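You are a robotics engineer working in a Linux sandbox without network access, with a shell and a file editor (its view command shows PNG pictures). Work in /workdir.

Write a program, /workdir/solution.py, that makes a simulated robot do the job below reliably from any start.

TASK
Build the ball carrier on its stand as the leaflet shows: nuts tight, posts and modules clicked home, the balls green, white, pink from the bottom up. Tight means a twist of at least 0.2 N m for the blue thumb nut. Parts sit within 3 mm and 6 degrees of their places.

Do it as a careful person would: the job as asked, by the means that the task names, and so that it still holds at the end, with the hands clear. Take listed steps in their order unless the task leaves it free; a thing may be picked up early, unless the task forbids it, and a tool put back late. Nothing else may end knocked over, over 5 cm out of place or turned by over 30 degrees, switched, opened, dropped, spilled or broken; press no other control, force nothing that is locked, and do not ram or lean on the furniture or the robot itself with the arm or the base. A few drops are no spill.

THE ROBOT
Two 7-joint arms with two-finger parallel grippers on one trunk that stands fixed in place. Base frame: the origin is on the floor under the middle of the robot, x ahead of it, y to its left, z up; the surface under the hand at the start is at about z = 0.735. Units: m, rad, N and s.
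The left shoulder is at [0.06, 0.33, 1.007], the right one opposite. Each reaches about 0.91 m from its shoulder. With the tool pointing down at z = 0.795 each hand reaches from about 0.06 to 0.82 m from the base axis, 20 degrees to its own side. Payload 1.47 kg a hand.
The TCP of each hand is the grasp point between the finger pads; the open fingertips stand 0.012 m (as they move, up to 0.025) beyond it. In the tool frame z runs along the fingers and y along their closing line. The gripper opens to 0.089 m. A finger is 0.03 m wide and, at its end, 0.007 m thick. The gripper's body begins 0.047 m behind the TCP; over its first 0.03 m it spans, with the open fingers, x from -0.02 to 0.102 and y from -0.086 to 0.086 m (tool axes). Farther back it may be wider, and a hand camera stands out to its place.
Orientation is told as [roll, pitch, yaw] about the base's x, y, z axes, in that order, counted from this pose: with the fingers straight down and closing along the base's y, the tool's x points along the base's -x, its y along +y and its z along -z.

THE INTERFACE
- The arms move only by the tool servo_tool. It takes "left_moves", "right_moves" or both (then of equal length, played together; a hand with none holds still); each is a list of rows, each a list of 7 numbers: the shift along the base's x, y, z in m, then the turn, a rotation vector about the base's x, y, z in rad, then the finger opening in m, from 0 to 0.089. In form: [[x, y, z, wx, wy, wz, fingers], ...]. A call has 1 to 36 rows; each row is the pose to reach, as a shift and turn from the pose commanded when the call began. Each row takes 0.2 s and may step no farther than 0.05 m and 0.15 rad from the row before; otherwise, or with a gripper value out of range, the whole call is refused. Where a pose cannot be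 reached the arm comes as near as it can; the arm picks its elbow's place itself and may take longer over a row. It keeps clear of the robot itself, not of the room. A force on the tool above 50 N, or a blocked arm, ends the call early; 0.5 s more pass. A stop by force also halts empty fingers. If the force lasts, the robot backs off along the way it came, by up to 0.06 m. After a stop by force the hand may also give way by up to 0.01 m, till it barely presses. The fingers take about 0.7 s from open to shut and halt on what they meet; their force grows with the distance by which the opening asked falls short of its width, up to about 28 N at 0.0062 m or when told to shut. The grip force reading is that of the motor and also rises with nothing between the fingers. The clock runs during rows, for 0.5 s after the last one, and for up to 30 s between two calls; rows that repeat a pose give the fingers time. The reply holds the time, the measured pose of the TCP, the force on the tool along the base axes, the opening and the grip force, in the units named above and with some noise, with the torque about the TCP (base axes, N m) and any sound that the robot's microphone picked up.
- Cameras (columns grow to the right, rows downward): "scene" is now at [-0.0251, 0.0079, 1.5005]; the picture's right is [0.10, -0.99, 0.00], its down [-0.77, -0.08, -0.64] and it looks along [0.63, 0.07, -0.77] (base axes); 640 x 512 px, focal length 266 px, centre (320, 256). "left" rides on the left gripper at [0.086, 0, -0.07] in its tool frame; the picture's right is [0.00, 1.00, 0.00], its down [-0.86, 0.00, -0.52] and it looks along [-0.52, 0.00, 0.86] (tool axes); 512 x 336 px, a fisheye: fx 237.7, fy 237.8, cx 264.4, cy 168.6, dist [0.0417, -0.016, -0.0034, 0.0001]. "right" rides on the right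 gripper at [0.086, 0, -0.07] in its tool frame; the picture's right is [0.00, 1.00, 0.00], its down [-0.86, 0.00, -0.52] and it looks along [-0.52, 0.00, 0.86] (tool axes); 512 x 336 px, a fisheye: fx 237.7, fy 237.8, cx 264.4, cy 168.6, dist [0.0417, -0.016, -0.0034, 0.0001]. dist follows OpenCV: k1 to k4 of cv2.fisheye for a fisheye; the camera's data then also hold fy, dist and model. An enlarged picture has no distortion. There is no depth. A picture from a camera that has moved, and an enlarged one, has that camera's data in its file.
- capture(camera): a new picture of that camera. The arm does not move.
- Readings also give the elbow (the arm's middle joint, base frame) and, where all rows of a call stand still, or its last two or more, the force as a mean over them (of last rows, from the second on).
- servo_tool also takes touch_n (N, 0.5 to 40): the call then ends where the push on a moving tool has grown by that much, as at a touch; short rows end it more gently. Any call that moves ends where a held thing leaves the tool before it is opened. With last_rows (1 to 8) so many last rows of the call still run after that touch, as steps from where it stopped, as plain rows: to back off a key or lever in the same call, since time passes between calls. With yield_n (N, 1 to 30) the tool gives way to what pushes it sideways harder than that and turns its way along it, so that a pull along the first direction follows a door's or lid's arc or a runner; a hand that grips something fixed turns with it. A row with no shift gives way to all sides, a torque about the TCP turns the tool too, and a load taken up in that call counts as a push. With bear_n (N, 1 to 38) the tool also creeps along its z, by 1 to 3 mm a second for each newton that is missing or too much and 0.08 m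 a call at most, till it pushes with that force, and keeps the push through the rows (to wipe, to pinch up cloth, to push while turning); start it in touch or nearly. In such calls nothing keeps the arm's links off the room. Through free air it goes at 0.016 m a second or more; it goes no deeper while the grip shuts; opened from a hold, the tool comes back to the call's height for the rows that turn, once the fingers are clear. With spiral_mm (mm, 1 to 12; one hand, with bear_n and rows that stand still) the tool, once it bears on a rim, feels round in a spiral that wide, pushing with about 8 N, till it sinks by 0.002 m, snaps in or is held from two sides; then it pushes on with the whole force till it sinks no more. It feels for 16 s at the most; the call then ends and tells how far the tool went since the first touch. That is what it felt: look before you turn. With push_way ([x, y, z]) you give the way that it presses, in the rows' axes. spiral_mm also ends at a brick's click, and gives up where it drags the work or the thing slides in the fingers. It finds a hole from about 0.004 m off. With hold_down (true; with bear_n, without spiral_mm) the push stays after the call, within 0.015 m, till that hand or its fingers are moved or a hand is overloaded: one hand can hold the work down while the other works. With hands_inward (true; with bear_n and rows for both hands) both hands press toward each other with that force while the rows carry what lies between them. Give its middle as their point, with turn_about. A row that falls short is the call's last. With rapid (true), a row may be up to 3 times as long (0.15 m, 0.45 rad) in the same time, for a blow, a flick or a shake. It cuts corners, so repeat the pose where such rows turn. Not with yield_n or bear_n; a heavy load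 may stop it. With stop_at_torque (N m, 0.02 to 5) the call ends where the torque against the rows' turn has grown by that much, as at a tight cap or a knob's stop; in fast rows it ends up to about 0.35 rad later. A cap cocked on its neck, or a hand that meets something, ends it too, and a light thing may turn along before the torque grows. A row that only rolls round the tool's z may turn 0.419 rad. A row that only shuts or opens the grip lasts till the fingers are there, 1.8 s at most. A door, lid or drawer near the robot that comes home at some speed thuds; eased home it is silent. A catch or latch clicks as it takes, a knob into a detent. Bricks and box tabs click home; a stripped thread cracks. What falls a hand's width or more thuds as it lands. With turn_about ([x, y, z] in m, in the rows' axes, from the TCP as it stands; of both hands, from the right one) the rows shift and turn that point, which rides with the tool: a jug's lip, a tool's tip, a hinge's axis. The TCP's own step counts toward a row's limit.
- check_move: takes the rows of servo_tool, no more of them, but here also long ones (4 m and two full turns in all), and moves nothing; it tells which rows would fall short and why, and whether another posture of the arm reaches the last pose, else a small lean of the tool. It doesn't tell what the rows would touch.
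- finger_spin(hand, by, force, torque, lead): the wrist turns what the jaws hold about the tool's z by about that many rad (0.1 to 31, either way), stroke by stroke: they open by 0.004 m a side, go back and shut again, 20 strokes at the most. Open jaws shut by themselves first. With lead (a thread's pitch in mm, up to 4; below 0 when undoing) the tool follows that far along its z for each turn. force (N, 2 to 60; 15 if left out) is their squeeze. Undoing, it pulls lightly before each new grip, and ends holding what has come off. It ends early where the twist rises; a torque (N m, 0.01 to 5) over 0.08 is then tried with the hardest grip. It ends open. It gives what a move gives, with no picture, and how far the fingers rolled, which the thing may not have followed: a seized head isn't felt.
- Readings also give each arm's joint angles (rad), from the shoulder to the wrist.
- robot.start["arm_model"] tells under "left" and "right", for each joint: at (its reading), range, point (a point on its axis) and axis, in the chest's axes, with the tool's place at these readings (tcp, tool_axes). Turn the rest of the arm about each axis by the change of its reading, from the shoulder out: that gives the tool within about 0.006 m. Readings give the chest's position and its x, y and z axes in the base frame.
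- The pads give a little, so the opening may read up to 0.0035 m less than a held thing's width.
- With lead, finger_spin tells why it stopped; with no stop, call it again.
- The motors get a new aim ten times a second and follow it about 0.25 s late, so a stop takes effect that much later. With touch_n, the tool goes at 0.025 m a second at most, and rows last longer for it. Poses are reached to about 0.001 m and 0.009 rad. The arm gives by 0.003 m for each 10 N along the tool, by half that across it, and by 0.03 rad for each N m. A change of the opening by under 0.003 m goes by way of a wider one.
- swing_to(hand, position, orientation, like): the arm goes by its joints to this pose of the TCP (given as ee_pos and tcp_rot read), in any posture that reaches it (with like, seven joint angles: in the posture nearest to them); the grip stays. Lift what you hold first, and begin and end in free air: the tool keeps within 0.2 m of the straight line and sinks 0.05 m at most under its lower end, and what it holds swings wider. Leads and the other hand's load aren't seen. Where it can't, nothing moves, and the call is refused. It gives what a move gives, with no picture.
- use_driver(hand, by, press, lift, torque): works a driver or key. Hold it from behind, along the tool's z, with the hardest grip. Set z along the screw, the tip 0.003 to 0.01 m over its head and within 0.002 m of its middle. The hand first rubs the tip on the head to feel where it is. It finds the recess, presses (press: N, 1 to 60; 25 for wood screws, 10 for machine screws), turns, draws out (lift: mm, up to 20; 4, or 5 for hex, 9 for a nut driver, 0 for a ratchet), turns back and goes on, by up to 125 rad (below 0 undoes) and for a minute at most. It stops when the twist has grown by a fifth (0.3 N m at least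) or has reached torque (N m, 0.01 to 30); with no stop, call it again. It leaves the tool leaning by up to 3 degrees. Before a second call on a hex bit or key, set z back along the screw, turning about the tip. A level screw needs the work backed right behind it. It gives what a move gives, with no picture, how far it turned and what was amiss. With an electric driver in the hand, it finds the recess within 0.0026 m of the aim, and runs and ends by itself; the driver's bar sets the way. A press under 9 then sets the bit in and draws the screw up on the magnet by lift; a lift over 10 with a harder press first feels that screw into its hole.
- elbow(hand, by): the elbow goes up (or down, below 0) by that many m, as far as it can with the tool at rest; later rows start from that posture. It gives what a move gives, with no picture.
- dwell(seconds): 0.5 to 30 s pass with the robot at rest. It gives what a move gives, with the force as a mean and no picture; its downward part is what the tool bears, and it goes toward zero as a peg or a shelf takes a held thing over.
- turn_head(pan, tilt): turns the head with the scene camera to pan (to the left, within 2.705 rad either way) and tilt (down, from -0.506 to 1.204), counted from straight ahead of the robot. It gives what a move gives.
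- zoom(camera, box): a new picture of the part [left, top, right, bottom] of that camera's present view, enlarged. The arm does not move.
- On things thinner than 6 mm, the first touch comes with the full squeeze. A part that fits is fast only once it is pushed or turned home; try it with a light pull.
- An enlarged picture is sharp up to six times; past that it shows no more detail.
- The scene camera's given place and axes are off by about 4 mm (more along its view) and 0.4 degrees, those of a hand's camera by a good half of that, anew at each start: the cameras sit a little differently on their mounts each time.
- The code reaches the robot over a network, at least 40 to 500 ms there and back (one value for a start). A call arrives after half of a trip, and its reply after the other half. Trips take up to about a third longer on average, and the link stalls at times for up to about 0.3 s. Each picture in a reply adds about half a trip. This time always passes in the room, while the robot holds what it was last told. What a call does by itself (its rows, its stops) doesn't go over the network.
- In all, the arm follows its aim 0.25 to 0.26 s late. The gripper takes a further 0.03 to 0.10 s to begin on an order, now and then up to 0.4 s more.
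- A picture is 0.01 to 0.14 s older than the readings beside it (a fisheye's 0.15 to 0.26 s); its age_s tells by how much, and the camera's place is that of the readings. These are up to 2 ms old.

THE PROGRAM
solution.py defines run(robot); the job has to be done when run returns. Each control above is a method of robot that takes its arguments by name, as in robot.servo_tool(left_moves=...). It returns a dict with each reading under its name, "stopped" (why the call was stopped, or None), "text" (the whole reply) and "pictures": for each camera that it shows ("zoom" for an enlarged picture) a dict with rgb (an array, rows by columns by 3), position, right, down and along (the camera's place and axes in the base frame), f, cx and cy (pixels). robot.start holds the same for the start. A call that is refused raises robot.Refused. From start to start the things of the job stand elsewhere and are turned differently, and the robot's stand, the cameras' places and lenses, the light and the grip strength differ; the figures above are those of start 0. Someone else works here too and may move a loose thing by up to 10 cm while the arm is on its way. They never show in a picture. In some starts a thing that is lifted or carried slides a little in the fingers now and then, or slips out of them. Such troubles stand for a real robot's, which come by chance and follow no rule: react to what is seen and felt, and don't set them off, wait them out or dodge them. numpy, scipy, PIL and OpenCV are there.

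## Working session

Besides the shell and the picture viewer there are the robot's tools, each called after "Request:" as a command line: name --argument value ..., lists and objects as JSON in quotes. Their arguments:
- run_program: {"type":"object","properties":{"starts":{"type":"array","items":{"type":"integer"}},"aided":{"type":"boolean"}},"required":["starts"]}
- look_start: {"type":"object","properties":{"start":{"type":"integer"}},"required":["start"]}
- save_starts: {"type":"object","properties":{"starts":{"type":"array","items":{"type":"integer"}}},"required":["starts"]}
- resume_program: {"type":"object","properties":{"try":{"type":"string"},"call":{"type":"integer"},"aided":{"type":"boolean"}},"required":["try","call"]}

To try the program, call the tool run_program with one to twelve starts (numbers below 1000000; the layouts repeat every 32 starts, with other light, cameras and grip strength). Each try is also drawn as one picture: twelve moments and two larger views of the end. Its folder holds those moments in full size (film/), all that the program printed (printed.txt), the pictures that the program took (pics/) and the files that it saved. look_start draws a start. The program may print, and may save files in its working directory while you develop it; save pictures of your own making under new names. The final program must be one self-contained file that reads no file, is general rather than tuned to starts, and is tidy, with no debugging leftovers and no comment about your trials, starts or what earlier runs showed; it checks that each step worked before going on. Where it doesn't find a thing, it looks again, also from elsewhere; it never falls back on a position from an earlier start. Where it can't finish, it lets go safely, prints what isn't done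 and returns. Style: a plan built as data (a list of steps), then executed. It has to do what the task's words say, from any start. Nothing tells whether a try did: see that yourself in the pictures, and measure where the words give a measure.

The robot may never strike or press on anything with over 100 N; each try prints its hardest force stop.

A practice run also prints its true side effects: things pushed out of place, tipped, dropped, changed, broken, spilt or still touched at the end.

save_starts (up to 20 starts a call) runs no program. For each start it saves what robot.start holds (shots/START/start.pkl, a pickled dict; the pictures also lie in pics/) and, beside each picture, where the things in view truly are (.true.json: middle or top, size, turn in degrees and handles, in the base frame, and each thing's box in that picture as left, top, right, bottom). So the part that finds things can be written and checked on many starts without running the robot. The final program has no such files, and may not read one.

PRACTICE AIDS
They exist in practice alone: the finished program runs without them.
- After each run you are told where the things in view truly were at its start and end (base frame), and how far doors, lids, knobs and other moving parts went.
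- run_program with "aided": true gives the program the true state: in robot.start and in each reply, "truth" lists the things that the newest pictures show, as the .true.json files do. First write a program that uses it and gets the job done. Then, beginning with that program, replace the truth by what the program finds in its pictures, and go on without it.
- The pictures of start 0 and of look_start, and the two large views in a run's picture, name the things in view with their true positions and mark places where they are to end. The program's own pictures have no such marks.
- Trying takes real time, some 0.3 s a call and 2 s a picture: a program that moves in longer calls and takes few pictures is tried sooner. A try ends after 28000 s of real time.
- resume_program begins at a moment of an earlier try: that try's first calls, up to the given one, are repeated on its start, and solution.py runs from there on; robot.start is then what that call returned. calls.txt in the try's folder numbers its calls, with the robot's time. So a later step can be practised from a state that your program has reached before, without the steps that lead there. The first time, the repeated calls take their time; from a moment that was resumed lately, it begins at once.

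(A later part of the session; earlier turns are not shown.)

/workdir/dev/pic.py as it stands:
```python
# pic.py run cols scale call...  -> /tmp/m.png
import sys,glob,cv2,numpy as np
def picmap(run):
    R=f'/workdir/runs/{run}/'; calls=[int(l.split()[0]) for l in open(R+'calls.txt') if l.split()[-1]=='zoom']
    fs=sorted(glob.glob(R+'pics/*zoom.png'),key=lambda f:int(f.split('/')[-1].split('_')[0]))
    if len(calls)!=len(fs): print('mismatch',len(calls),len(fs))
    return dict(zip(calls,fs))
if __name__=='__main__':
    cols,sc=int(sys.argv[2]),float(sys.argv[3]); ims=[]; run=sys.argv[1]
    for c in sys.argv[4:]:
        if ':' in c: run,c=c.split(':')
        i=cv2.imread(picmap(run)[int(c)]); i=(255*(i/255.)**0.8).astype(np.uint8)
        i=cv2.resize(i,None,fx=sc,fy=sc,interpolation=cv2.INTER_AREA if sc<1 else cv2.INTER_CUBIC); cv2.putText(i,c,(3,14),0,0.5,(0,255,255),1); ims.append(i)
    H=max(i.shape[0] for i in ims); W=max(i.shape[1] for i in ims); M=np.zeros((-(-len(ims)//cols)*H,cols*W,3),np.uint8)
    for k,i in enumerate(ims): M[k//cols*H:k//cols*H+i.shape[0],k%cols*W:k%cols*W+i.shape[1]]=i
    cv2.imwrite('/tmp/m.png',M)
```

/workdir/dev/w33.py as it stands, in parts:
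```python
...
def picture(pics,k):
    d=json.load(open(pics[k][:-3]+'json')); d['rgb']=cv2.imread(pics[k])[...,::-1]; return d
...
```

Request:
run_program --starts '[171,172,173,174,175,176,177,178,179,180,190,195]'

```text
start 171: the program ran to its end; ended at 1343 s after 522 calls; force stops 0; side effects: none; picture: runs/039_start171/film.png
truly, at the start (base frame, m): cart chassis middle [0.521, 0.218, 0.758], turned -93.0 degrees; wheelset middle [0.715, 0.274, 0.765], turned 109.0 degrees; wheelset middle [0.536, 0.442, 0.763], turned -167.0 degrees; cart deck middle [0.513, -0.066, 0.743], turned -90.0 degrees; teal rack frame middle [0.418, 0.104, 0.74], turned -108.0 degrees; purple rack frame middle [0.419, 0.277, 0.74], turned -114.0 degrees; green cargo ball middle [0.624, -0.384, 0.761], turned 39.0 degrees; white cargo ball middle [0.74, -0.267, 0.761], turned 142.0 degrees; pink cargo ball middle [0.507, -0.361, 0.761], turned -163.0 degrees; rack cross middle [0.423, 0.445, 0.747], turned 36.0 degrees; blue thumb nut middle [0.404, -0.205, 0.742], turned 14.0 degrees; blue thumb nut middle [0.683, 0.21, 0.742], turned -130.0 degrees; drive motor middle [0.513, -0.248, 0.752], turned 103.0 degrees; battery block middle [0.612, 0.205, 0.75], turned -134.0 degrees; receiver block middle [0.7, -0.084, 0.746], turned -56.0 degrees; headlamp middle [0.413, -0.031, 0.75], turned -56.0 degrees
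truly, at the end (base frame, m): cart chassis middle [0.623, 0.066, 0.78], turned -89.0 degrees; wheelset middle [0.62, 0.17, 0.773], turned 92.0 degrees; wheelset middle [0.626, -0.05, 0.773], turned -89.0 degrees; cart deck middle [0.622, 0.06, 0.789], turned -89.0 degrees; teal rack frame middle [0.621, 0.08, 0.866], turned -89.0 degrees; purple rack frame middle [0.622, 0.079, 0.948], turned 1.0 degrees; green cargo ball middle [0.627, 0.08, 0.817], turned -108.0 degrees; white cargo ball middle [0.62, 0.08, 0.868], turned -125.0 degrees; pink cargo ball middle [0.625, 0.076, 0.92], turned -164.0 degrees; rack cross middle [0.622, 0.08, 0.965], turned 0.0 degrees; blue thumb nut middle [0.624, -0.01, 0.798], turned 84.0 degrees; blue thumb nut middle [0.622, 0.13, 0.798], turned 113.0 degrees; drive motor middle [0.638, -0.05, 0.808], turned -89.0 degrees; battery block middle [0.623, 0.022, 0.806], turned 91.0 degrees; receiver block middle [0.623, 0.022, 0.826], turned 91.0 degrees; headlamp middle [0.621, 0.18, 0.806], turned -90.0 degrees
Trying again, because the nut is not where it was.
The ball carrier is built.

start 172: the program ran to its end; ended at 1266 s after 526 calls; force stops 0; side effects: none; picture: runs/039_start172/film.png
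truly, at the start (base frame, m): cart chassis middle [0.429, 0.236, 0.758], turned -94.0 degrees; wheelset middle [0.545, 0.315, 0.767], turned 0.0 degrees; wheelset middle [0.6, -0.018, 0.763], turned -178.0 degrees; cart deck middle [0.42, -0.101, 0.743], turned -91.0 degrees; teal rack frame middle [0.328, 0.1, 0.74], turned -178.0 degrees; purple rack frame middle [0.326, 0.299, 0.74], turned -72.0 degrees; green cargo ball middle [0.361, -0.324, 0.761], turned -59.0 degrees; white cargo ball middle [0.277, -0.334, 0.761], turned 95.0 degrees; pink cargo ball middle [0.405, -0.252, 0.761], turned -5.0 degrees; rack cross middle [0.685, 0.424, 0.747], turned -21.0 degrees; blue thumb nut middle [0.585, 0.135, 0.742], turned 54.0 degrees; blue thumb nut middle [0.528, -0.083, 0.742], turned 95.0 degrees; drive motor middle [0.452, -0.38, 0.752], turned -96.0 degrees; battery block middle [0.28, -0.114, 0.75], turned -120.0 degrees; receiver block middle [0.638, -0.144, 0.746], turned -17.0 degrees; headlamp middle [0.735, -0.28, 0.75], turned 23.0 degrees
truly, at the end (base frame, m): cart chassis middle [0.523, 0.066, 0.78], turned -90.0 degrees; wheelset middle [0.522, 0.17, 0.773], turned 90.0 degrees; wheelset middle [0.522, -0.05, 0.773], turned -90.0 degrees; cart deck middle [0.523, 0.06, 0.789], turned -90.0 degrees; teal rack frame middle [0.523, 0.081, 0.866], turned 90.0 degrees; purple rack frame middle [0.524, 0.08, 0.948], turned -90.0 degrees; green cargo ball middle [0.523, 0.075, 0.817], turned -120.0 degrees; white cargo ball middle [0.523, 0.082, 0.868], turned 42.0 degrees; pink cargo ball middle [0.523, 0.072, 0.919], turned 140.0 degrees; rack cross middle [0.524, 0.079, 0.965], turned 90.0 degrees; blue thumb nut middle [0.523, -0.01, 0.798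], turned 1.0 degrees; blue thumb nut middle [0.523, 0.13, 0.798], turned 124.0 degrees; drive motor middle [0.537, -0.05, 0.808], turned -91.0 degrees; battery block middle [0.523, 0.022, 0.806], turned 90.0 degrees; receiver block middle [0.523, 0.022, 0.826], turned -90.0 degrees; headlamp middle [0.523, 0.18, 0.806], turned -90.0 degrees
Trying again, because stopped in row 16 (left hand): the held thing left the tool; the commanded pose is now the measured one.
The ball carrier is built.

start 173: the program ran to its end; ended at 1618 s after 598 calls; force stops 0; side effects: none; picture: runs/039_start173/film.png
truly, at the start (base frame, m): cart chassis middle [0.473, 0.34, 0.758], turned -89.0 degrees; wheelset middle [0.732, 0.57, 0.763], turned -127.0 degrees; wheelset middle [0.608, 0.391, 0.767], turned -90.0 degrees; cart deck middle [0.462, -0.006, 0.743], turned -98.0 degrees; teal rack frame middle [0.377, 0.332, 0.74], turned -143.0 degrees; purple rack frame middle [0.66, 0.22, 0.74], turned -48.0 degrees; green cargo ball middle [0.743, -0.187, 0.761], turned 44.0 degrees; white cargo ball middle [0.565, -0.319, 0.761], turned -162.0 degrees; pink cargo ball middle [0.653, 0.066, 0.761], turned -175.0 degrees; rack cross middle [0.37, 0.207, 0.747], turned -170.0 degrees; blue thumb nut middle [0.357, -0.124, 0.742], turned -13.0 degrees; blue thumb nut middle [0.343, 0.069, 0.742], turned -77.0 degrees; drive motor middle [0.457, -0.204, 0.752], turned -71.0 degrees; battery block middle [0.343, -0.006, 0.75], turned -97.0 degrees; receiver block middle [0.58, 0.01, 0.746], turned 87.0 degrees; headlamp middle [0.67, -0.273, 0.75], turned -19.0 degrees
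truly, at the end (base frame, m): cart chassis middle [0.573, 0.166, 0.78], turned -90.0 degrees; wheelset middle [0.575, 0.051, 0.773], turned 91.0 degrees; wheelset middle [0.573, 0.27, 0.773], turned -90.0 degrees; cart deck middle [0.573, 0.16, 0.789], turned -90.0 degrees; teal rack frame middle [0.574, 0.18, 0.866], turned -90.0 degrees; purple rack frame middle [0.574, 0.18, 0.948], turned 90.0 degrees; green cargo ball middle [0.571, 0.183, 0.817], turned -33.0 degrees; white cargo ball middle [0.575, 0.179, 0.869], turned 130.0 degrees; pink cargo ball middle [0.566, 0.18, 0.92], turned -73.0 degrees; rack cross middle [0.574, 0.18, 0.965], turned -180.0 degrees; blue thumb nut middle [0.574, 0.09, 0.798], turned 25.0 degrees; blue thumb nut middle [0.572, 0.23, 0.798], turned 97.0 degrees; drive motor middle [0.587, 0.05, 0.808], turned -90.0 degrees; battery block middle [0.574, 0.122, 0.806], turned 90.0 degrees; receiver block middle [0.574, 0.122, 0.826], turned -90.0 degrees; headlamp middle [0.573, 0.28, 0.806], turned -90.0 degrees
Trying again, because the wheelset is not where it was.
Trying again, because the headlamp lies otherwise than was planned for.
The ball carrier is built.

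start 174: the program ran to its end; ended at 1240 s after 475 calls; force stops 0; side effects: none; picture: runs/039_start174/film.png
truly, at the start (base frame, m): cart chassis middle [0.428, 0.278, 0.758], turned -87.0 degrees; wheelset middle [0.551, 0.579, 0.763], turned -30.0 degrees; wheelset middle [0.439, 0.571, 0.763], turned 99.0 degrees; cart deck middle [0.423, -0.01, 0.743], turned 88.0 degrees; teal rack frame middle [0.325, 0.253, 0.74], turned -88.0 degrees; purple rack frame middle [0.531, 0.288, 0.74], turned 139.0 degrees; green cargo ball middle [0.603, -0.313, 0.761], turned 144.0 degrees; white cargo ball middle [0.291, -0.144, 0.761], turned -165.0 degrees; pink cargo ball middle [0.513, -0.14, 0.769], turned 90.0 degrees; rack cross middle [0.337, 0.467, 0.747], turned -167.0 degrees; blue thumb nut middle [0.323, -0.04, 0.742], turned 39.0 degrees; blue thumb nut middle [0.588, 0.062, 0.742], turned 166.0 degrees; drive motor middle [0.592, -0.005, 0.752], turned -97.0 degrees; battery block middle [0.626, 0.184, 0.75], turned -165.0 degrees; receiver block middle [0.334, 0.152, 0.746], turned 144.0 degrees; headlamp middle [0.419, -0.198, 0.75], turned -164.0 degrees
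truly, at the end (base frame, m): cart chassis middle [0.523, 0.166, 0.78], turned -89.0 degrees; wheelset middle [0.522, 0.271, 0.773], turned -89.0 degrees; wheelset middle [0.525, 0.05, 0.773], turned 91.0 degrees; cart deck middle [0.523, 0.16, 0.789], turned -89.0 degrees; teal rack frame middle [0.523, 0.179, 0.866], turned 1.0 degrees; purple rack frame middle [0.523, 0.18, 0.948], turned -89.0 degrees; green cargo ball middle [0.526, 0.181, 0.817], turned -6.0 degrees; white cargo ball middle [0.521, 0.179, 0.869], turned 12.0 degrees; pink cargo ball middle [0.523, 0.188, 0.92], turned -173.0 degrees; rack cross middle [0.523, 0.18, 0.965], turned -180.0 degrees; blue thumb nut middle [0.524, 0.09, 0.798], turned -160.0 degrees; blue thumb nut middle [0.522, 0.23, 0.798], turned 129.0 degrees; drive motor middle [0.538, 0.05, 0.808], turned -90.0 degrees; battery block middle [0.524, 0.122, 0.806], turned -90.0 degrees; receiver block middle [0.524, 0.122, 0.826], turned -90.0 degrees; headlamp middle [0.522, 0.28, 0.806], turned -89.0 degrees
The ball carrier is built.

start 175: the program ran to its end; ended at 1479 s after 588 calls; force stops 0; side effects: none; picture: runs/039_start175/film.png
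truly, at the start (base frame, m): cart chassis middle [0.584, 0.252, 0.758], turned -92.0 degrees; wheelset middle [0.725, 0.544, 0.763], turned -159.0 degrees; wheelset middle [0.708, 0.295, 0.765], turned 46.0 degrees; cart deck middle [0.514, -0.037, 0.743], turned -83.0 degrees; teal rack frame middle [0.459, 0.197, 0.74], turned -86.0 degrees; purple rack frame middle [0.478, 0.322, 0.74], turned 45.0 degrees; green cargo ball middle [0.737, -0.318, 0.761], turned 113.0 degrees; white cargo ball middle [0.594, -0.314, 0.761], turned -167.0 degrees; pink cargo ball middle [0.86, -0.24, 0.761], turned -97.0 degrees; rack cross middle [0.518, 0.502, 0.747], turned -176.0 degrees; blue thumb nut middle [0.782, 0.068, 0.742], turned 98.0 degrees; blue thumb nut middle [0.6, -0.032, 0.742], turned -114.0 degrees; drive motor middle [0.554, -0.226, 0.752], turned -106.0 degrees; battery block middle [0.74, 0.182, 0.75], turned -12.0 degrees; receiver block middle [0.505, -0.313, 0.746], turned -45.0 degrees; headlamp middle [0.437, -0.264, 0.75], turned 24.0 degrees
truly, at the end (base frame, m): cart chassis middle [0.673, 0.116, 0.78], turned -90.0 degrees; wheelset middle [0.673, 0.22, 0.773], turned -90.0 degrees; wheelset middle [0.672, 0.001, 0.773], turned 90.0 degrees; cart deck middle [0.672, 0.11, 0.789], turned -90.0 degrees; teal rack frame middle [0.673, 0.131, 0.866], turned 0.0 degrees; purple rack frame middle [0.673, 0.13, 0.948], turned 90.0 degrees; green cargo ball middle [0.672, 0.126, 0.817], turned 140.0 degrees; white cargo ball middle [0.673, 0.133, 0.868], turned 2.0 degrees; pink cargo ball middle [0.665, 0.13, 0.92], turned -70.0 degrees; rack cross middle [0.673, 0.13, 0.965], turned 90.0 degrees; blue thumb nut middle [0.672, 0.04, 0.798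], turned -79.0 degrees; blue thumb nut middle [0.673, 0.18, 0.798], turned 120.0 degrees; drive motor middle [0.686, 0.0, 0.808], turned -90.0 degrees; battery block middle [0.672, 0.072, 0.806], turned -90.0 degrees; receiver block middle [0.672, 0.072, 0.826], turned 91.0 degrees; headlamp middle [0.672, 0.23, 0.806], turned -90.0 degrees
Trying again, because the jaws did not close on the nut.
The ball carrier is built.

start 176: the program ran to its end; ended at 1672 s after 639 calls; force stops 0; side effects: none; picture: runs/039_start176/film.png
truly, at the start (base frame, m): cart chassis middle [0.48, 0.34, 0.758], turned -95.0 degrees; wheelset middle [0.701, 0.583, 0.763], turned -140.0 degrees; wheelset middle [0.584, 0.366, 0.765], turned -14.0 degrees; cart deck middle [0.481, 0.007, 0.743], turned -91.0 degrees; teal rack frame middle [0.354, 0.208, 0.74], turned -42.0 degrees; purple rack frame middle [0.377, 0.545, 0.74], turned 144.0 degrees; green cargo ball middle [0.624, -0.298, 0.761], turned -124.0 degrees; white cargo ball middle [0.793, -0.252, 0.761], turned -58.0 degrees; pink cargo ball middle [0.455, -0.183, 0.761], turned 10.0 degrees; rack cross middle [0.374, 0.394, 0.747], turned -156.0 degrees; blue thumb nut middle [0.371, -0.147, 0.742], turned 148.0 degrees; blue thumb nut middle [0.338, 0.32, 0.742], turned -88.0 degrees; drive motor middle [0.399, 0.084, 0.752], turned -13.0 degrees; battery block middle [0.648, -0.004, 0.75], turned -81.0 degrees; receiver block middle [0.332, 0.1, 0.746], turned 81.0 degrees; headlamp middle [0.383, -0.241, 0.75], turned -67.0 degrees
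truly, at the end (base frame, m): cart chassis middle [0.573, 0.166, 0.78], turned -90.0 degrees; wheelset middle [0.573, 0.27, 0.773], turned 89.0 degrees; wheelset middle [0.574, 0.05, 0.773], turned -91.0 degrees; cart deck middle [0.573, 0.159, 0.789], turned -90.0 degrees; teal rack frame middle [0.573, 0.178, 0.866], turned 0.0 degrees; purple rack frame middle [0.572, 0.179, 0.948], turned 180.0 degrees; green cargo ball middle [0.573, 0.184, 0.817], turned -4.0 degrees; white cargo ball middle [0.572, 0.177, 0.868], turned 89.0 degrees; pink cargo ball middle [0.58, 0.179, 0.92], turned -174.0 degrees; rack cross middle [0.573, 0.18, 0.965], turned 180.0 degrees; blue thumb nut middle [0.573, 0.09, 0.798], turned -176.0 degrees; blue thumb nut middle [0.573, 0.23, 0.798], turned -84.0 degrees; drive motor middle [0.586, 0.049, 0.808], turned -90.0 degrees; battery block middle [0.573, 0.121, 0.806], turned 89.0 degrees; receiver block middle [0.573, 0.121, 0.826], turned -91.0 degrees; headlamp middle [0.573, 0.279, 0.806], turned -90.0 degrees
Trying again, because stopped in row 10 (left hand): the held thing left the tool; the commanded pose is now the measured one.
Trying again, because stopped in row 15 (left hand): the held thing left the tool; the commanded pose is now the measured one.
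Trying again, because stopped in row 9 (left hand): the held thing left the tool; the commanded pose is now the measured one.
Trying again, because the jaws did not close on the receiver.
Trying again, because stopped in row 22 (right hand): the held thing left the tool; the commanded pose is now the measured one.
The ball carrier is built.

start 177: the program ran to its end; ended at 1382 s after 486 calls; force stops 0; side effects: none; picture: runs/039_start177/film.png
truly, at the start (base frame, m): cart chassis middle [0.498, 0.341, 0.758], turned 94.0 degrees; wheelset middle [0.713, 0.553, 0.763], turned -36.0 degrees; wheelset middle [0.631, 0.242, 0.763], turned -104.0 degrees; cart deck middle [0.469, -0.047, 0.743], turned -89.0 degrees; teal rack frame middle [0.345, 0.145, 0.74], turned 27.0 degrees; purple rack frame middle [0.362, 0.38, 0.74], turned -158.0 degrees; green cargo ball middle [0.693, -0.287, 0.761], turned -27.0 degrees; white cargo ball middle [0.655, 0.018, 0.761], turned -166.0 degrees; pink cargo ball middle [0.441, 0.14, 0.761], turned -82.0 degrees; rack cross middle [0.39, 0.488, 0.747], turned 106.0 degrees; blue thumb nut middle [0.334, -0.14, 0.742], turned 167.0 degrees; blue thumb nut middle [0.345, 0.242, 0.742], turned -15.0 degrees; drive motor middle [0.399, -0.252, 0.752], turned 169.0 degrees; battery block middle [0.382, -0.067, 0.75], turned 72.0 degrees; receiver block middle [0.322, -0.226, 0.746], turned -11.0 degrees; headlamp middle [0.49, -0.25, 0.75], turned 74.0 degrees
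truly, at the end (base frame, m): cart chassis middle [0.573, 0.116, 0.78], turned -90.0 degrees; wheelset middle [0.573, 0.0, 0.773], turned -90.0 degrees; wheelset middle [0.572, 0.22, 0.773], turned -90.0 degrees; cart deck middle [0.572, 0.11, 0.789], turned -89.0 degrees; teal rack frame middle [0.573, 0.131, 0.866], turned 91.0 degrees; purple rack frame middle [0.573, 0.13, 0.948], turned -180.0 degrees; green cargo ball middle [0.572, 0.126, 0.817], turned 93.0 degrees; white cargo ball middle [0.574, 0.132, 0.869], turned -81.0 degrees; pink cargo ball middle [0.565, 0.13, 0.92], turned 73.0 degrees; rack cross middle [0.573, 0.13, 0.965], turned 90.0 degrees; blue thumb nut middle [0.573, 0.04, 0.798], turned -158.0 degrees; blue thumb nut middle [0.572, 0.18, 0.798], turned -173.0 degrees; drive motor middle [0.587, 0.001, 0.808], turned -90.0 degrees; battery block middle [0.573, 0.072, 0.806], turned -90.0 degrees; receiver block middle [0.573, 0.072, 0.826], turned 91.0 degrees; headlamp middle [0.571, 0.23, 0.806], turned -90.0 degrees
Trying again, because the headlamp lies otherwise than was planned for.
The ball carrier is built.

start 178: the program ran to its end; ended at 1430 s after 571 calls; force stops 0; side effects: none; picture: runs/039_start178/film.png
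truly, at the start (base frame, m): cart chassis middle [0.443, 0.255, 0.758], turned -88.0 degrees; wheelset middle [0.699, 0.503, 0.763], turned -165.0 degrees; wheelset middle [0.629, 0.309, 0.763], turned -36.0 degrees; cart deck middle [0.411, -0.039, 0.743], turned -90.0 degrees; teal rack frame middle [0.314, 0.125, 0.74], turned -159.0 degrees; purple rack frame middle [0.335, 0.317, 0.74], turned -117.0 degrees; green cargo ball middle [0.455, -0.278, 0.761], turned -55.0 degrees; white cargo ball middle [0.681, -0.294, 0.761], turned 106.0 degrees; pink cargo ball middle [0.75, -0.162, 0.761], turned -147.0 degrees; rack cross middle [0.403, 0.467, 0.747], turned -134.0 degrees; blue thumb nut middle [0.332, -0.054, 0.742], turned -75.0 degrees; blue thumb nut middle [0.31, 0.023, 0.742], turned -7.0 degrees; drive motor middle [0.602, -0.058, 0.752], turned -98.0 degrees; battery block middle [0.36, -0.263, 0.75], turned 136.0 degrees; receiver block middle [0.329, -0.134, 0.746], turned -68.0 degrees; headlamp middle [0.617, 0.049, 0.75], turned -149.0 degrees
truly, at the end (base frame, m): cart chassis middle [0.523, 0.116, 0.78], turned -89.0 degrees; wheelset middle [0.524, 0.0, 0.773], turned -89.0 degrees; wheelset middle [0.52, 0.22, 0.773], turned -89.0 degrees; cart deck middle [0.523, 0.11, 0.789], turned -89.0 degrees; teal rack frame middle [0.523, 0.131, 0.866], turned -179.0 degrees; purple rack frame middle [0.523, 0.131, 0.948], turned 1.0 degrees; green cargo ball middle [0.523, 0.126, 0.817], turned 162.0 degrees; white cargo ball middle [0.523, 0.132, 0.868], turned -42.0 degrees; pink cargo ball middle [0.523, 0.138, 0.92], turned 46.0 degrees; rack cross middle [0.522, 0.13, 0.965], turned -89.0 degrees; blue thumb nut middle [0.524,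 0.04, 0.798], turned -145.0 degrees; blue thumb nut middle [0.522, 0.18, 0.798], turned 47.0 degrees; drive motor middle [0.538, 0.0, 0.808], turned -90.0 degrees; battery block middle [0.524, 0.072, 0.806], turned -89.0 degrees; receiver block middle [0.524, 0.072, 0.826], turned -89.0 degrees; headlamp middle [0.521, 0.23, 0.806], turned -89.0 degrees
Trying again, because stopped in row 15 (left hand): the held thing left the tool; the commanded pose is now the measured one.
The ball carrier is built.

start 179: the program ran to its end; ended at 1445 s after 556 calls; force stops 0; side effects: none; picture: runs/039_start179/film.png
truly, at the start (base frame, m): cart chassis middle [0.481, 0.213, 0.758], turned -92.0 degrees; wheelset middle [0.461, 0.48, 0.763], turned -23.0 degrees; wheelset middle [0.678, 0.373, 0.765], turned 20.0 degrees; cart deck middle [0.457, -0.145, 0.743], turned -97.0 degrees; teal rack frame middle [0.377, 0.084, 0.74], turned -77.0 degrees; purple rack frame middle [0.606, 0.203, 0.74], turned -158.0 degrees; green cargo ball middle [0.69, -0.312, 0.761], turned -127.0 degrees; white cargo ball middle [0.525, -0.379, 0.761], turned 32.0 degrees; pink cargo ball middle [0.707, -0.401, 0.761], turned 49.0 degrees; rack cross middle [0.404, 0.462, 0.747], turned 60.0 degrees; blue thumb nut middle [0.549, -0.071, 0.742], turned -78.0 degrees; blue thumb nut middle [0.362, -0.289, 0.742], turned 144.0 degrees; drive motor middle [0.728, -0.221, 0.752], turned 55.0 degrees; battery block middle [0.338, -0.032, 0.75], turned 43.0 degrees; receiver block middle [0.341, -0.205, 0.746], turned 174.0 degrees; headlamp middle [0.452, -0.315, 0.75], turned -129.0 degrees
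truly, at the end (base frame, m): cart chassis middle [0.573, 0.066, 0.78], turned -90.0 degrees; wheelset middle [0.574, -0.05, 0.773], turned -91.0 degrees; wheelset middle [0.574, 0.17, 0.773], turned 89.0 degrees; cart deck middle [0.573, 0.06, 0.789], turned -90.0 degrees; teal rack frame middle [0.573, 0.08, 0.866], turned 0.0 degrees; purple rack frame middle [0.574, 0.08, 0.948], turned 0.0 degrees; green cargo ball middle [0.578, 0.08, 0.817], turned 81.0 degrees; white cargo ball middle [0.571, 0.079, 0.868], turned -100.0 degrees; pink cargo ball middle [0.581, 0.08, 0.919], turned -91.0 degrees; rack cross middle [0.574, 0.08, 0.965], turned -90.0 degrees; blue thumb nut middle [0.572, 0.13, 0.798], turned 96.0 degrees; blue thumb nut middle [0.573, -0.01, 0.798], turned -138.0 degrees; drive motor middle [0.587, -0.05, 0.808], turned -90.0 degrees; battery block middle [0.574, 0.022, 0.806], turned 90.0 degrees; receiver block middle [0.574, 0.022, 0.826], turned -90.0 degrees; headlamp middle [0.573, 0.18, 0.806], turned -89.0 degrees
Trying again, because the nut is not where it was.
Trying again, because the post has left the hand.
The ball carrier is built.

start 180: the program ran to its end; ended at 2027 s after 485 calls; force stops 0; side effects: none; picture: runs/039_start180/film.png
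truly, at the start (base frame, m): cart chassis middle [0.527, 0.205, 0.758], turned -92.0 degrees; wheelset middle [0.711, 0.385, 0.765], turned 135.0 degrees; wheelset middle [0.73, 0.041, 0.763], turned -30.0 degrees; cart deck middle [0.52, -0.124, 0.743], turned -86.0 degrees; teal rack frame middle [0.421, 0.11, 0.74], turned 167.0 degrees; purple rack frame middle [0.434, 0.239, 0.74], turned -85.0 degrees; green cargo ball middle [0.557, -0.423, 0.761], turned -92.0 degrees; white cargo ball middle [0.527, -0.355, 0.761], turned -144.0 degrees; pink cargo ball middle [0.409, -0.282, 0.761], turned 150.0 degrees; rack cross middle [0.48, 0.407, 0.747], turned -25.0 degrees; blue thumb nut middle [0.38, -0.078, 0.742], turned 168.0 degrees; blue thumb nut middle [0.745, -0.132, 0.742], turned -10.0 degrees; drive motor middle [0.894, -0.303, 0.752], turned -149.0 degrees; battery block middle [0.515, -0.309, 0.75], turned 120.0 degrees; receiver block middle [0.416, -0.182, 0.746], turned 51.0 degrees; headlamp middle [0.491, -0.382, 0.75], turned -70.0 degrees
truly, at the end (base frame, m): cart chassis middle [0.623, 0.016, 0.78], turned -90.0 degrees; wheelset middle [0.624, -0.099, 0.773], turned 90.0 degrees; wheelset middle [0.622, 0.12, 0.773], turned -90.0 degrees; cart deck middle [0.623, 0.011, 0.789], turned -90.0 degrees; teal rack frame middle [0.421, 0.11, 0.74], turned 167.0 degrees; purple rack frame middle [0.434, 0.239, 0.74], turned -85.0 degrees; green cargo ball middle [0.557, -0.423, 0.761], turned -92.0 degrees; white cargo ball middle [0.527, -0.355, 0.761], turned -144.0 degrees; pink cargo ball middle [0.409, -0.282, 0.761], turned 150.0 degrees; rack cross middle [0.48, 0.407, 0.747], turned -25.0 degrees; blue thumb nut middle [0.622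, 0.08, 0.798], turned -10.0 degrees; blue thumb nut middle [0.623, -0.06, 0.798], turned 100.0 degrees; drive motor middle [0.894, -0.303, 0.752], turned -149.0 degrees; battery block middle [0.515, -0.309, 0.75], turned 120.0 degrees; receiver block middle [0.416, -0.182, 0.746], turned 51.0 degrees; headlamp middle [0.623, 0.131, 0.806], turned -90.0 degrees
Trying again, because the jaws did not close on the nut.
Trying again, because the headlamp lies otherwise than was planned for.
Trying again, because the post lies otherwise than was planned for.
Trying again, because the post is not where it was.
Trying again, because no hand can bring the motor.
Trying again, because no hand can bring the motor.
Trying again, because no hand can bring the motor.
Trying again, because no hand can bring the motor.
Trying again, because no hand can bring the motor.
Trying again, because no hand can bring the motor.
Stopped, because no hand can bring the motor.
Not mounted: motor, battery, receiver, post, post, post, post, teal frame, purple frame, green ball, white ball, pink ball, cross.

start 190: the program ran to its end; ended at 1631 s after 615 calls; force stops 0; side effects: none; picture: runs/039_start190/film.png
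truly, at the start (base frame, m): cart chassis middle [0.543, 0.136, 0.758], turned -84.0 degrees; wheelset middle [0.653, 0.426, 0.763], turned -96.0 degrees; wheelset middle [0.707, 0.283, 0.767], turned 159.0 degrees; cart deck middle [0.583, -0.161, 0.743], turned -93.0 degrees; teal rack frame middle [0.441, 0.082, 0.74], turned -166.0 degrees; purple rack frame middle [0.526, 0.375, 0.74], turned -4.0 degrees; green cargo ball middle [0.529, -0.408, 0.761], turned -54.0 degrees; white cargo ball middle [0.773, 0.057, 0.761], turned -105.0 degrees; pink cargo ball middle [0.742, -0.411, 0.761], turned 3.0 degrees; rack cross middle [0.748, 0.155, 0.747], turned -105.0 degrees; blue thumb nut middle [0.473, -0.217, 0.742], turned 84.0 degrees; blue thumb nut middle [0.504, -0.036, 0.742], turned 107.0 degrees; drive motor middle [0.874, -0.268, 0.752], turned -169.0 degrees; battery block middle [0.487, -0.154, 0.75], turned 100.0 degrees; receiver block middle [0.431, -0.279, 0.746], turned -1.0 degrees; headlamp middle [0.767, -0.113, 0.75], turned 101.0 degrees
truly, at the end (base frame, m): cart chassis middle [0.673, 0.016, 0.78], turned -89.0 degrees; wheelset middle [0.674, -0.1, 0.773], turned -90.0 degrees; wheelset middle [0.672, 0.12, 0.773], turned 91.0 degrees; cart deck middle [0.673, 0.01, 0.789], turned -89.0 degrees; teal rack frame middle [0.673, 0.03, 0.866], turned 91.0 degrees; purple rack frame middle [0.673, 0.03, 0.948], turned -89.0 degrees; green cargo ball middle [0.671, 0.033, 0.817], turned 82.0 degrees; white cargo ball middle [0.673, 0.028, 0.869], turned 36.0 degrees; pink cargo ball middle [0.673, 0.038, 0.92], turned 148.0 degrees; rack cross middle [0.672, 0.03, 0.965], turned 0.0 degrees; blue thumb nut middle [0.674, -0.06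, 0.798], turned 92.0 degrees; blue thumb nut middle [0.672, 0.08, 0.798], turned -149.0 degrees; drive motor middle [0.688, -0.1, 0.808], turned -90.0 degrees; battery block middle [0.673, -0.028, 0.806], turned -89.0 degrees; receiver block middle [0.673, -0.028, 0.826], turned 91.0 degrees; headlamp middle [0.671, 0.13, 0.806], turned -90.0 degrees
Trying again, because the jaws did not close on the cross.
The ball carrier is built.

start 195: the program ran to its end; ended at 1628 s after 619 calls; force stops 0; side effects: none; picture: runs/039_start195/film.png
truly, at the start (base frame, m): cart chassis middle [0.426, 0.212, 0.758], turned -95.0 degrees; wheelset middle [0.548, 0.484, 0.763], turned -76.0 degrees; wheelset middle [0.521, 0.194, 0.763], turned 33.0 degrees; cart deck middle [0.428, -0.1, 0.743], turned -92.0 degrees; teal rack frame middle [0.598, 0.093, 0.74], turned 88.0 degrees; purple rack frame middle [0.33, 0.271, 0.74], turned -89.0 degrees; green cargo ball middle [0.429, -0.291, 0.761], turned 163.0 degrees; white cargo ball middle [0.308, -0.121, 0.761], turned -18.0 degrees; pink cargo ball middle [0.347, -0.349, 0.761], turned -17.0 degrees; rack cross middle [0.332, 0.409, 0.747], turned 171.0 degrees; blue thumb nut middle [0.32, 0.122, 0.742], turned 67.0 degrees; blue thumb nut middle [0.34, 0.068, 0.742], turned -45.0 degrees; drive motor middle [0.763, -0.319, 0.752], turned 67.0 degrees; battery block middle [0.583, -0.078, 0.75], turned 32.0 degrees; receiver block middle [0.339, -0.201, 0.746], turned -70.0 degrees; headlamp middle [0.32, 0.013, 0.75], turned -135.0 degrees
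truly, at the end (base frame, m): cart chassis middle [0.523, 0.067, 0.78], turned -90.0 degrees; wheelset middle [0.525, -0.049, 0.773], turned 90.0 degrees; wheelset middle [0.522, 0.17, 0.773], turned 91.0 degrees; cart deck middle [0.523, 0.061, 0.789], turned -90.0 degrees; teal rack frame middle [0.522, 0.081, 0.866], turned 90.0 degrees; purple rack frame middle [0.523, 0.082, 0.948], turned -180.0 degrees; green cargo ball middle [0.527, 0.082, 0.817], turned -78.0 degrees; white cargo ball middle [0.52, 0.081, 0.868], turned 158.0 degrees; pink cargo ball middle [0.53, 0.082, 0.919], turned -81.0 degrees; rack cross middle [0.523, 0.081, 0.965], turned -90.0 degrees; blue thumb nut middle [0.523, -0.009, 0.798], turned 26.0 degrees; blue thumb nut middle [0.523, 0.131, 0.798], turned 80.0 degrees; drive motor middle [0.537, -0.049, 0.808], turned -90.0 degrees; battery block middle [0.523, 0.023, 0.806], turned 90.0 degrees; receiver block middle [0.523, 0.023, 0.826], turned 91.0 degrees; headlamp middle [0.522, 0.181, 0.806], turned -90.0 degrees
Trying again, because stopped in row 8 (right hand): the held thing left the tool; the commanded pose is now the measured one.
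Trying again, because stopped in row 12 (left hand): the held thing left the tool; the commanded pose is now the measured one.
The ball carrier is built.
```

```bash
cd /workdir; sed -n '235,330p' runs/039_start180/calls.txt | awk '{printf "%s:%s:%s ",$1,$2,substr($NF,1,5)}' | cut -c1-2200; python - <<'E'
exec(open('/workdir/dev/w33.py').read())
pics=picmap('039_start180')
print()
for k in sorted(pics):
    if 255<k<330: print(k,(np.array(picture(pics,k)['position'])*1e3).round().astype(int).tolist(),end='; ')
E
```

```text
235:1013.7:servo 236:1014.0:zoom 237:1015.4:servo 238:1017.0:servo 239:1018.6:servo 240:1022.5:swing 241:1022.8:zoom 242:1023.2:zoom 243:1029.2:swing 244:1031.5:servo 245:1031.8:zoom 246:1037.6:servo 247:1039.0:servo 248:1039.3:zoom 249:1044.0:servo 250:1044.3:zoom 251:1058.3:servo 252:1058.6:zoom 253:1063.2:servo 254:1063.5:zoom 255:1069.0:servo 256:1072.2:servo 257:1072.5:zoom 258:1103.6:servo 259:1105.2:servo 260:1106.8:servo 261:1109.3:swing 262:1109.6:zoom 263:1110.1:zoom 264:1114.5:swing 265:1117.9:servo 266:1118.2:zoom 267:1123.7:servo 268:1124.0:zoom 269:1129.5:servo 270:1129.8:zoom 271:1160.9:servo 272:1162.5:servo 273:1165.5:servo 274:1168.2:swing 275:1168.5:zoom 276:1169.0:zoom 277:1173.4:swing 278:1176.8:servo 279:1177.1:zoom 280:1182.7:servo 281:1183.0:zoom 282:1188.5:servo 283:1188.8:zoom 284:1207.8:servo 285:1210.7:swing 286:1214.1:swing 287:1217.3:servo 288:1217.6:zoom 289:1223.3:servo 290:1223.5:zoom 291:1229.2:servo 292:1229.5:zoom 293:1247.6:servo 294:1247.9:zoom 295:1253.6:servo 296:1253.9:zoom 297:1259.5:servo 298:1264.7:servo 299:1264.9:zoom 300:1296.1:servo 301:1297.7:servo 302:1299.0:servo 303:1301.7:swing 304:1302.0:zoom 305:1302.5:zoom 306:1306.8:swing 307:1310.2:servo 308:1310.5:zoom 309:1316.0:servo 310:1316.3:zoom 311:1321.8:servo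 312:1322.0:zoom 313:1340.3:servo 314:1343.1:swing 315:1345.8:swing 316:1348.2:servo 317:1348.5:zoom 318:1354.2:servo 319:1354.5:zoom 320:1360.2:servo 321:1360.5:zoom 322:1377.8:servo 323:1380.6:swing 324:1384.1:swing 325:1386.2:servo 326:1386.5:zoom 327:1390.9:servo 328:1391.2:zoom 329:1396.7:servo 330:1397.0:zoom 

257 [638, -242, 1044]; 262 [-26, 6, 1499]; 263 [-26, 6, 1499]; 266 [897, -301, 945]; 268 [749, -393, 842]; 270 [899, -303, 944]; 275 [-26, 6, 1499]; 276 [-26, 6, 1499]; 279 [900, -302, 944]; 281 [749, -392, 842]; 283 [898, -302, 944]; 288 [772, 468, 872]; 290 [842, 610, 990]; 292 [773, 468, 871]; 294 [854, 579, 1084]; 296 [697, 645, 1020]; 299 [763, 435, 1019]; 304 [-26, 6, 1499]; 305 [-26, 6, 1499]; 308 [899, -303, 943]; 310 [749, -392, 842]; 312 [899, -303, 945]; 317 [773, 468, 870]; 319 [844, 611, 991]; 321 [773, 470, 870]; 326 [800, -254, 1060]; 328 [732, -269, 1076]; 
```

View /workdir/runs/039_start180/film.png

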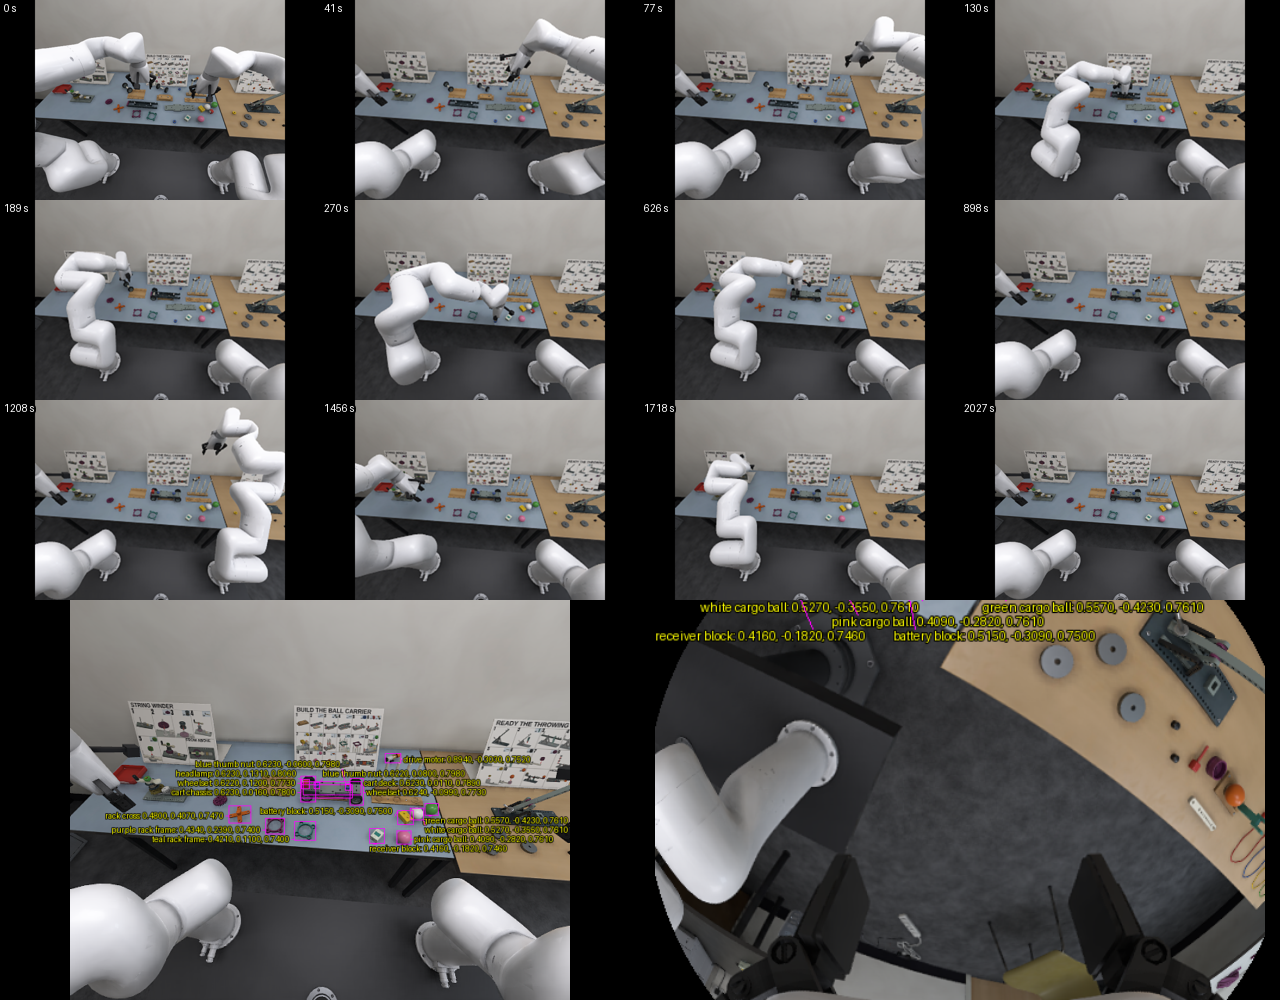

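```bash
cd /workdir; python dev/pic.py 039_start180 4 0.7 236 245 248 250 252 254 257 266; sed -n '/^GRIPS/,/^}/p' src/*.py | grep -n -A3 '"post"'; sed -n '/^def pick_cost/,/^def /p;/^class Picker/,/^[a-zA-Z@]/p' src/50_world.py; sed -n '/def astray/,/^$/p;/def sockets/,/^$/p' src/50_world.py
```

```text
12:    "post": [Grip((0, 0, z), width, 20, 0, ANY_WAY) for z, width in ((136, 12), (95, 12), (52, 15.6))],
13-    "cross": [Grip((0, 0, 16), 17.7, 8, 7.5, ANY_WAY)]
14-    + [Grip((side * 20, side * 20, 3), 17.6, 2, 7.5, SLANTWISE) for side in BOTH],
15-    **{name: [Grip((0, 0, 6.5), 64.4, 5, 1.3, ALONG_Y + ALONG_X, play=1)]
def pick_cost(arm, thing, grasp, cloud, shift):
    """The cost of taking a thing in that way and out by that shift, and the opening with which to come down on it."""
    tool = thing.frame @ grasp.tool
    looking, lifted = backed(tool, LOOK_BACK), moved(tool, shift + UP * LIFT)
    cost = strain(arm, [tool, looking, lifted]) if jaws_fit(grasp, tool, cloud) else np.inf
    if cost == np.inf or hand_shape(round(grasp.width / MM) + 3).gap(tool, thing.skin, MM) < 0:
        return np.inf, None
    if shift.any() and not jaws_fit(grasp, moved(tool, shift + UP * SKIM), cloud):
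        return np.inf, None
    cost += blindness(looking, thing.middle if thing.examined else thing.frame[:3, 3], cloud)
    if thing.name == "post":
        cost += 4 * max(0, 1 - length(apply(inverse(thing.frame) @ looking, CAMERA[:3, 3])[:2]) / 0.045)
    best = np.inf, None
    for spare in (14 * MM, 8 * MM):
        opening = min(grasp.width + spare, OPEN)
        if clearance(arm, tool, opening, cloud, enough=2 * MM) > 1.2 * MM:
            gap = min(clearance(arm, at, opening, cloud, enough=6 * MM)
                      for at in (backed(tool, 5 * MM), backed(tool, 0.03), looking, lifted))
            if gap > 1.5 * MM:
                best = min(best, (cost + crowding(min(gap, (opening - grasp.width) / 2)), opening))
            if gap >= 6 * MM:
                break
    if best[1] is None:
        return best
    return best[0] + max(headroom_cost(arm, at, best[1], cloud) for at in (looking, lifted)), best[1]


def place_cost(arm, grasp, berth, cloud):
class Picker:
    """The ways for these arms to take one thing out of a cloud, each worked out when first needed."""

    def __init__(self, arms, thing, cloud):
        self.arms, self.thing, self.cloud = arms, thing, cloud
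        self.round_thing = around(cloud, thing.middle)
        self.grasps = grasps_of(thing.name)
        self.tools = np.array([grasp.tool for grasp in self.grasps])
        self.shift, freeing = way_out(thing, self.round_thing)
        self.plain_costs = freeing + slant_cost(thing.frame @ self.tools) + [grasp.cost for grasp in self.grasps]
        self.picks = {}

    def best(self, berth=None, bound=np.inf):
        """The cheapest move under a bound that takes the thing and, if a berth is given, brings it there."""
        best, twins, places = None, {}, {}
        for grasp, slant in zip(self.grasps, slant_cost(berth.frame @ self.tools)) if berth else ():
            if slant < bound:
                twins.setdefault(grasp.kind, []).append((slant, grasp))
        least = {kind: min(slant for slant, _ in each) for kind, each in twins.items()}
        floors = self.plain_costs + [least.get(grasp.kind, np.inf) if berth else 0 for grasp in self.grasps]
        for index, arm in product(np.argsort(floors, kind="stable"), self.arms):
            pick, plain = self.grasps[index], self.plain_costs[index]
            if floors[index] >= bound - CHEAP:
                break
            if plain + places.get((arm, pick.kind), [0])[0] >= bound - CHEAP:
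                continue
            if (arm, pick) not in self.picks:
                self.picks[arm, pick] = pick_cost(arm, self.thing, pick, self.round_thing, self.shift)
            cost, opening = self.picks[arm, pick]
            if floors[index] + cost < bound:
                if (arm, pick.kind) not in places:
                    places[arm, pick.kind] = self.best_place(arm, twins[pick.kind], berth) if berth else (0, pick)
                total = plain + cost + places[arm, pick.kind][0]
                if total < bound:
                    place = places[arm, pick.kind][1] if berth else pick
                    best, bound = Move(arm, self.thing, pick, opening, place, total), total
        return best

    def best_place(self, arm, twins, berth):
        best, cloud = (np.inf, None), around(self.cloud, berth.frame[:3, 3])
        for slant, grasp in sorted(twins, key=lambda twin: twin[0]):
            if slant < best[0] - CHEAP:
                best = min(best, (slant + place_cost(arm, grasp, berth, cloud), grasp), key=lambda one: one[0])
        return best


def raised(arm, tool, height):
    def astray(self):
        """Whether it has fallen over, or onto something."""
        return self.examined and (tilt_of(self.frame) > 0.04 or lowest(self.shape, self.frame) > 2.5 * MM)

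    def sockets(self):
        """The poses of posts in their holder."""
        return [self.one("post holder").frame @ pose([x * MM, 0, 0.015]) for x in HOLDER_X]
```

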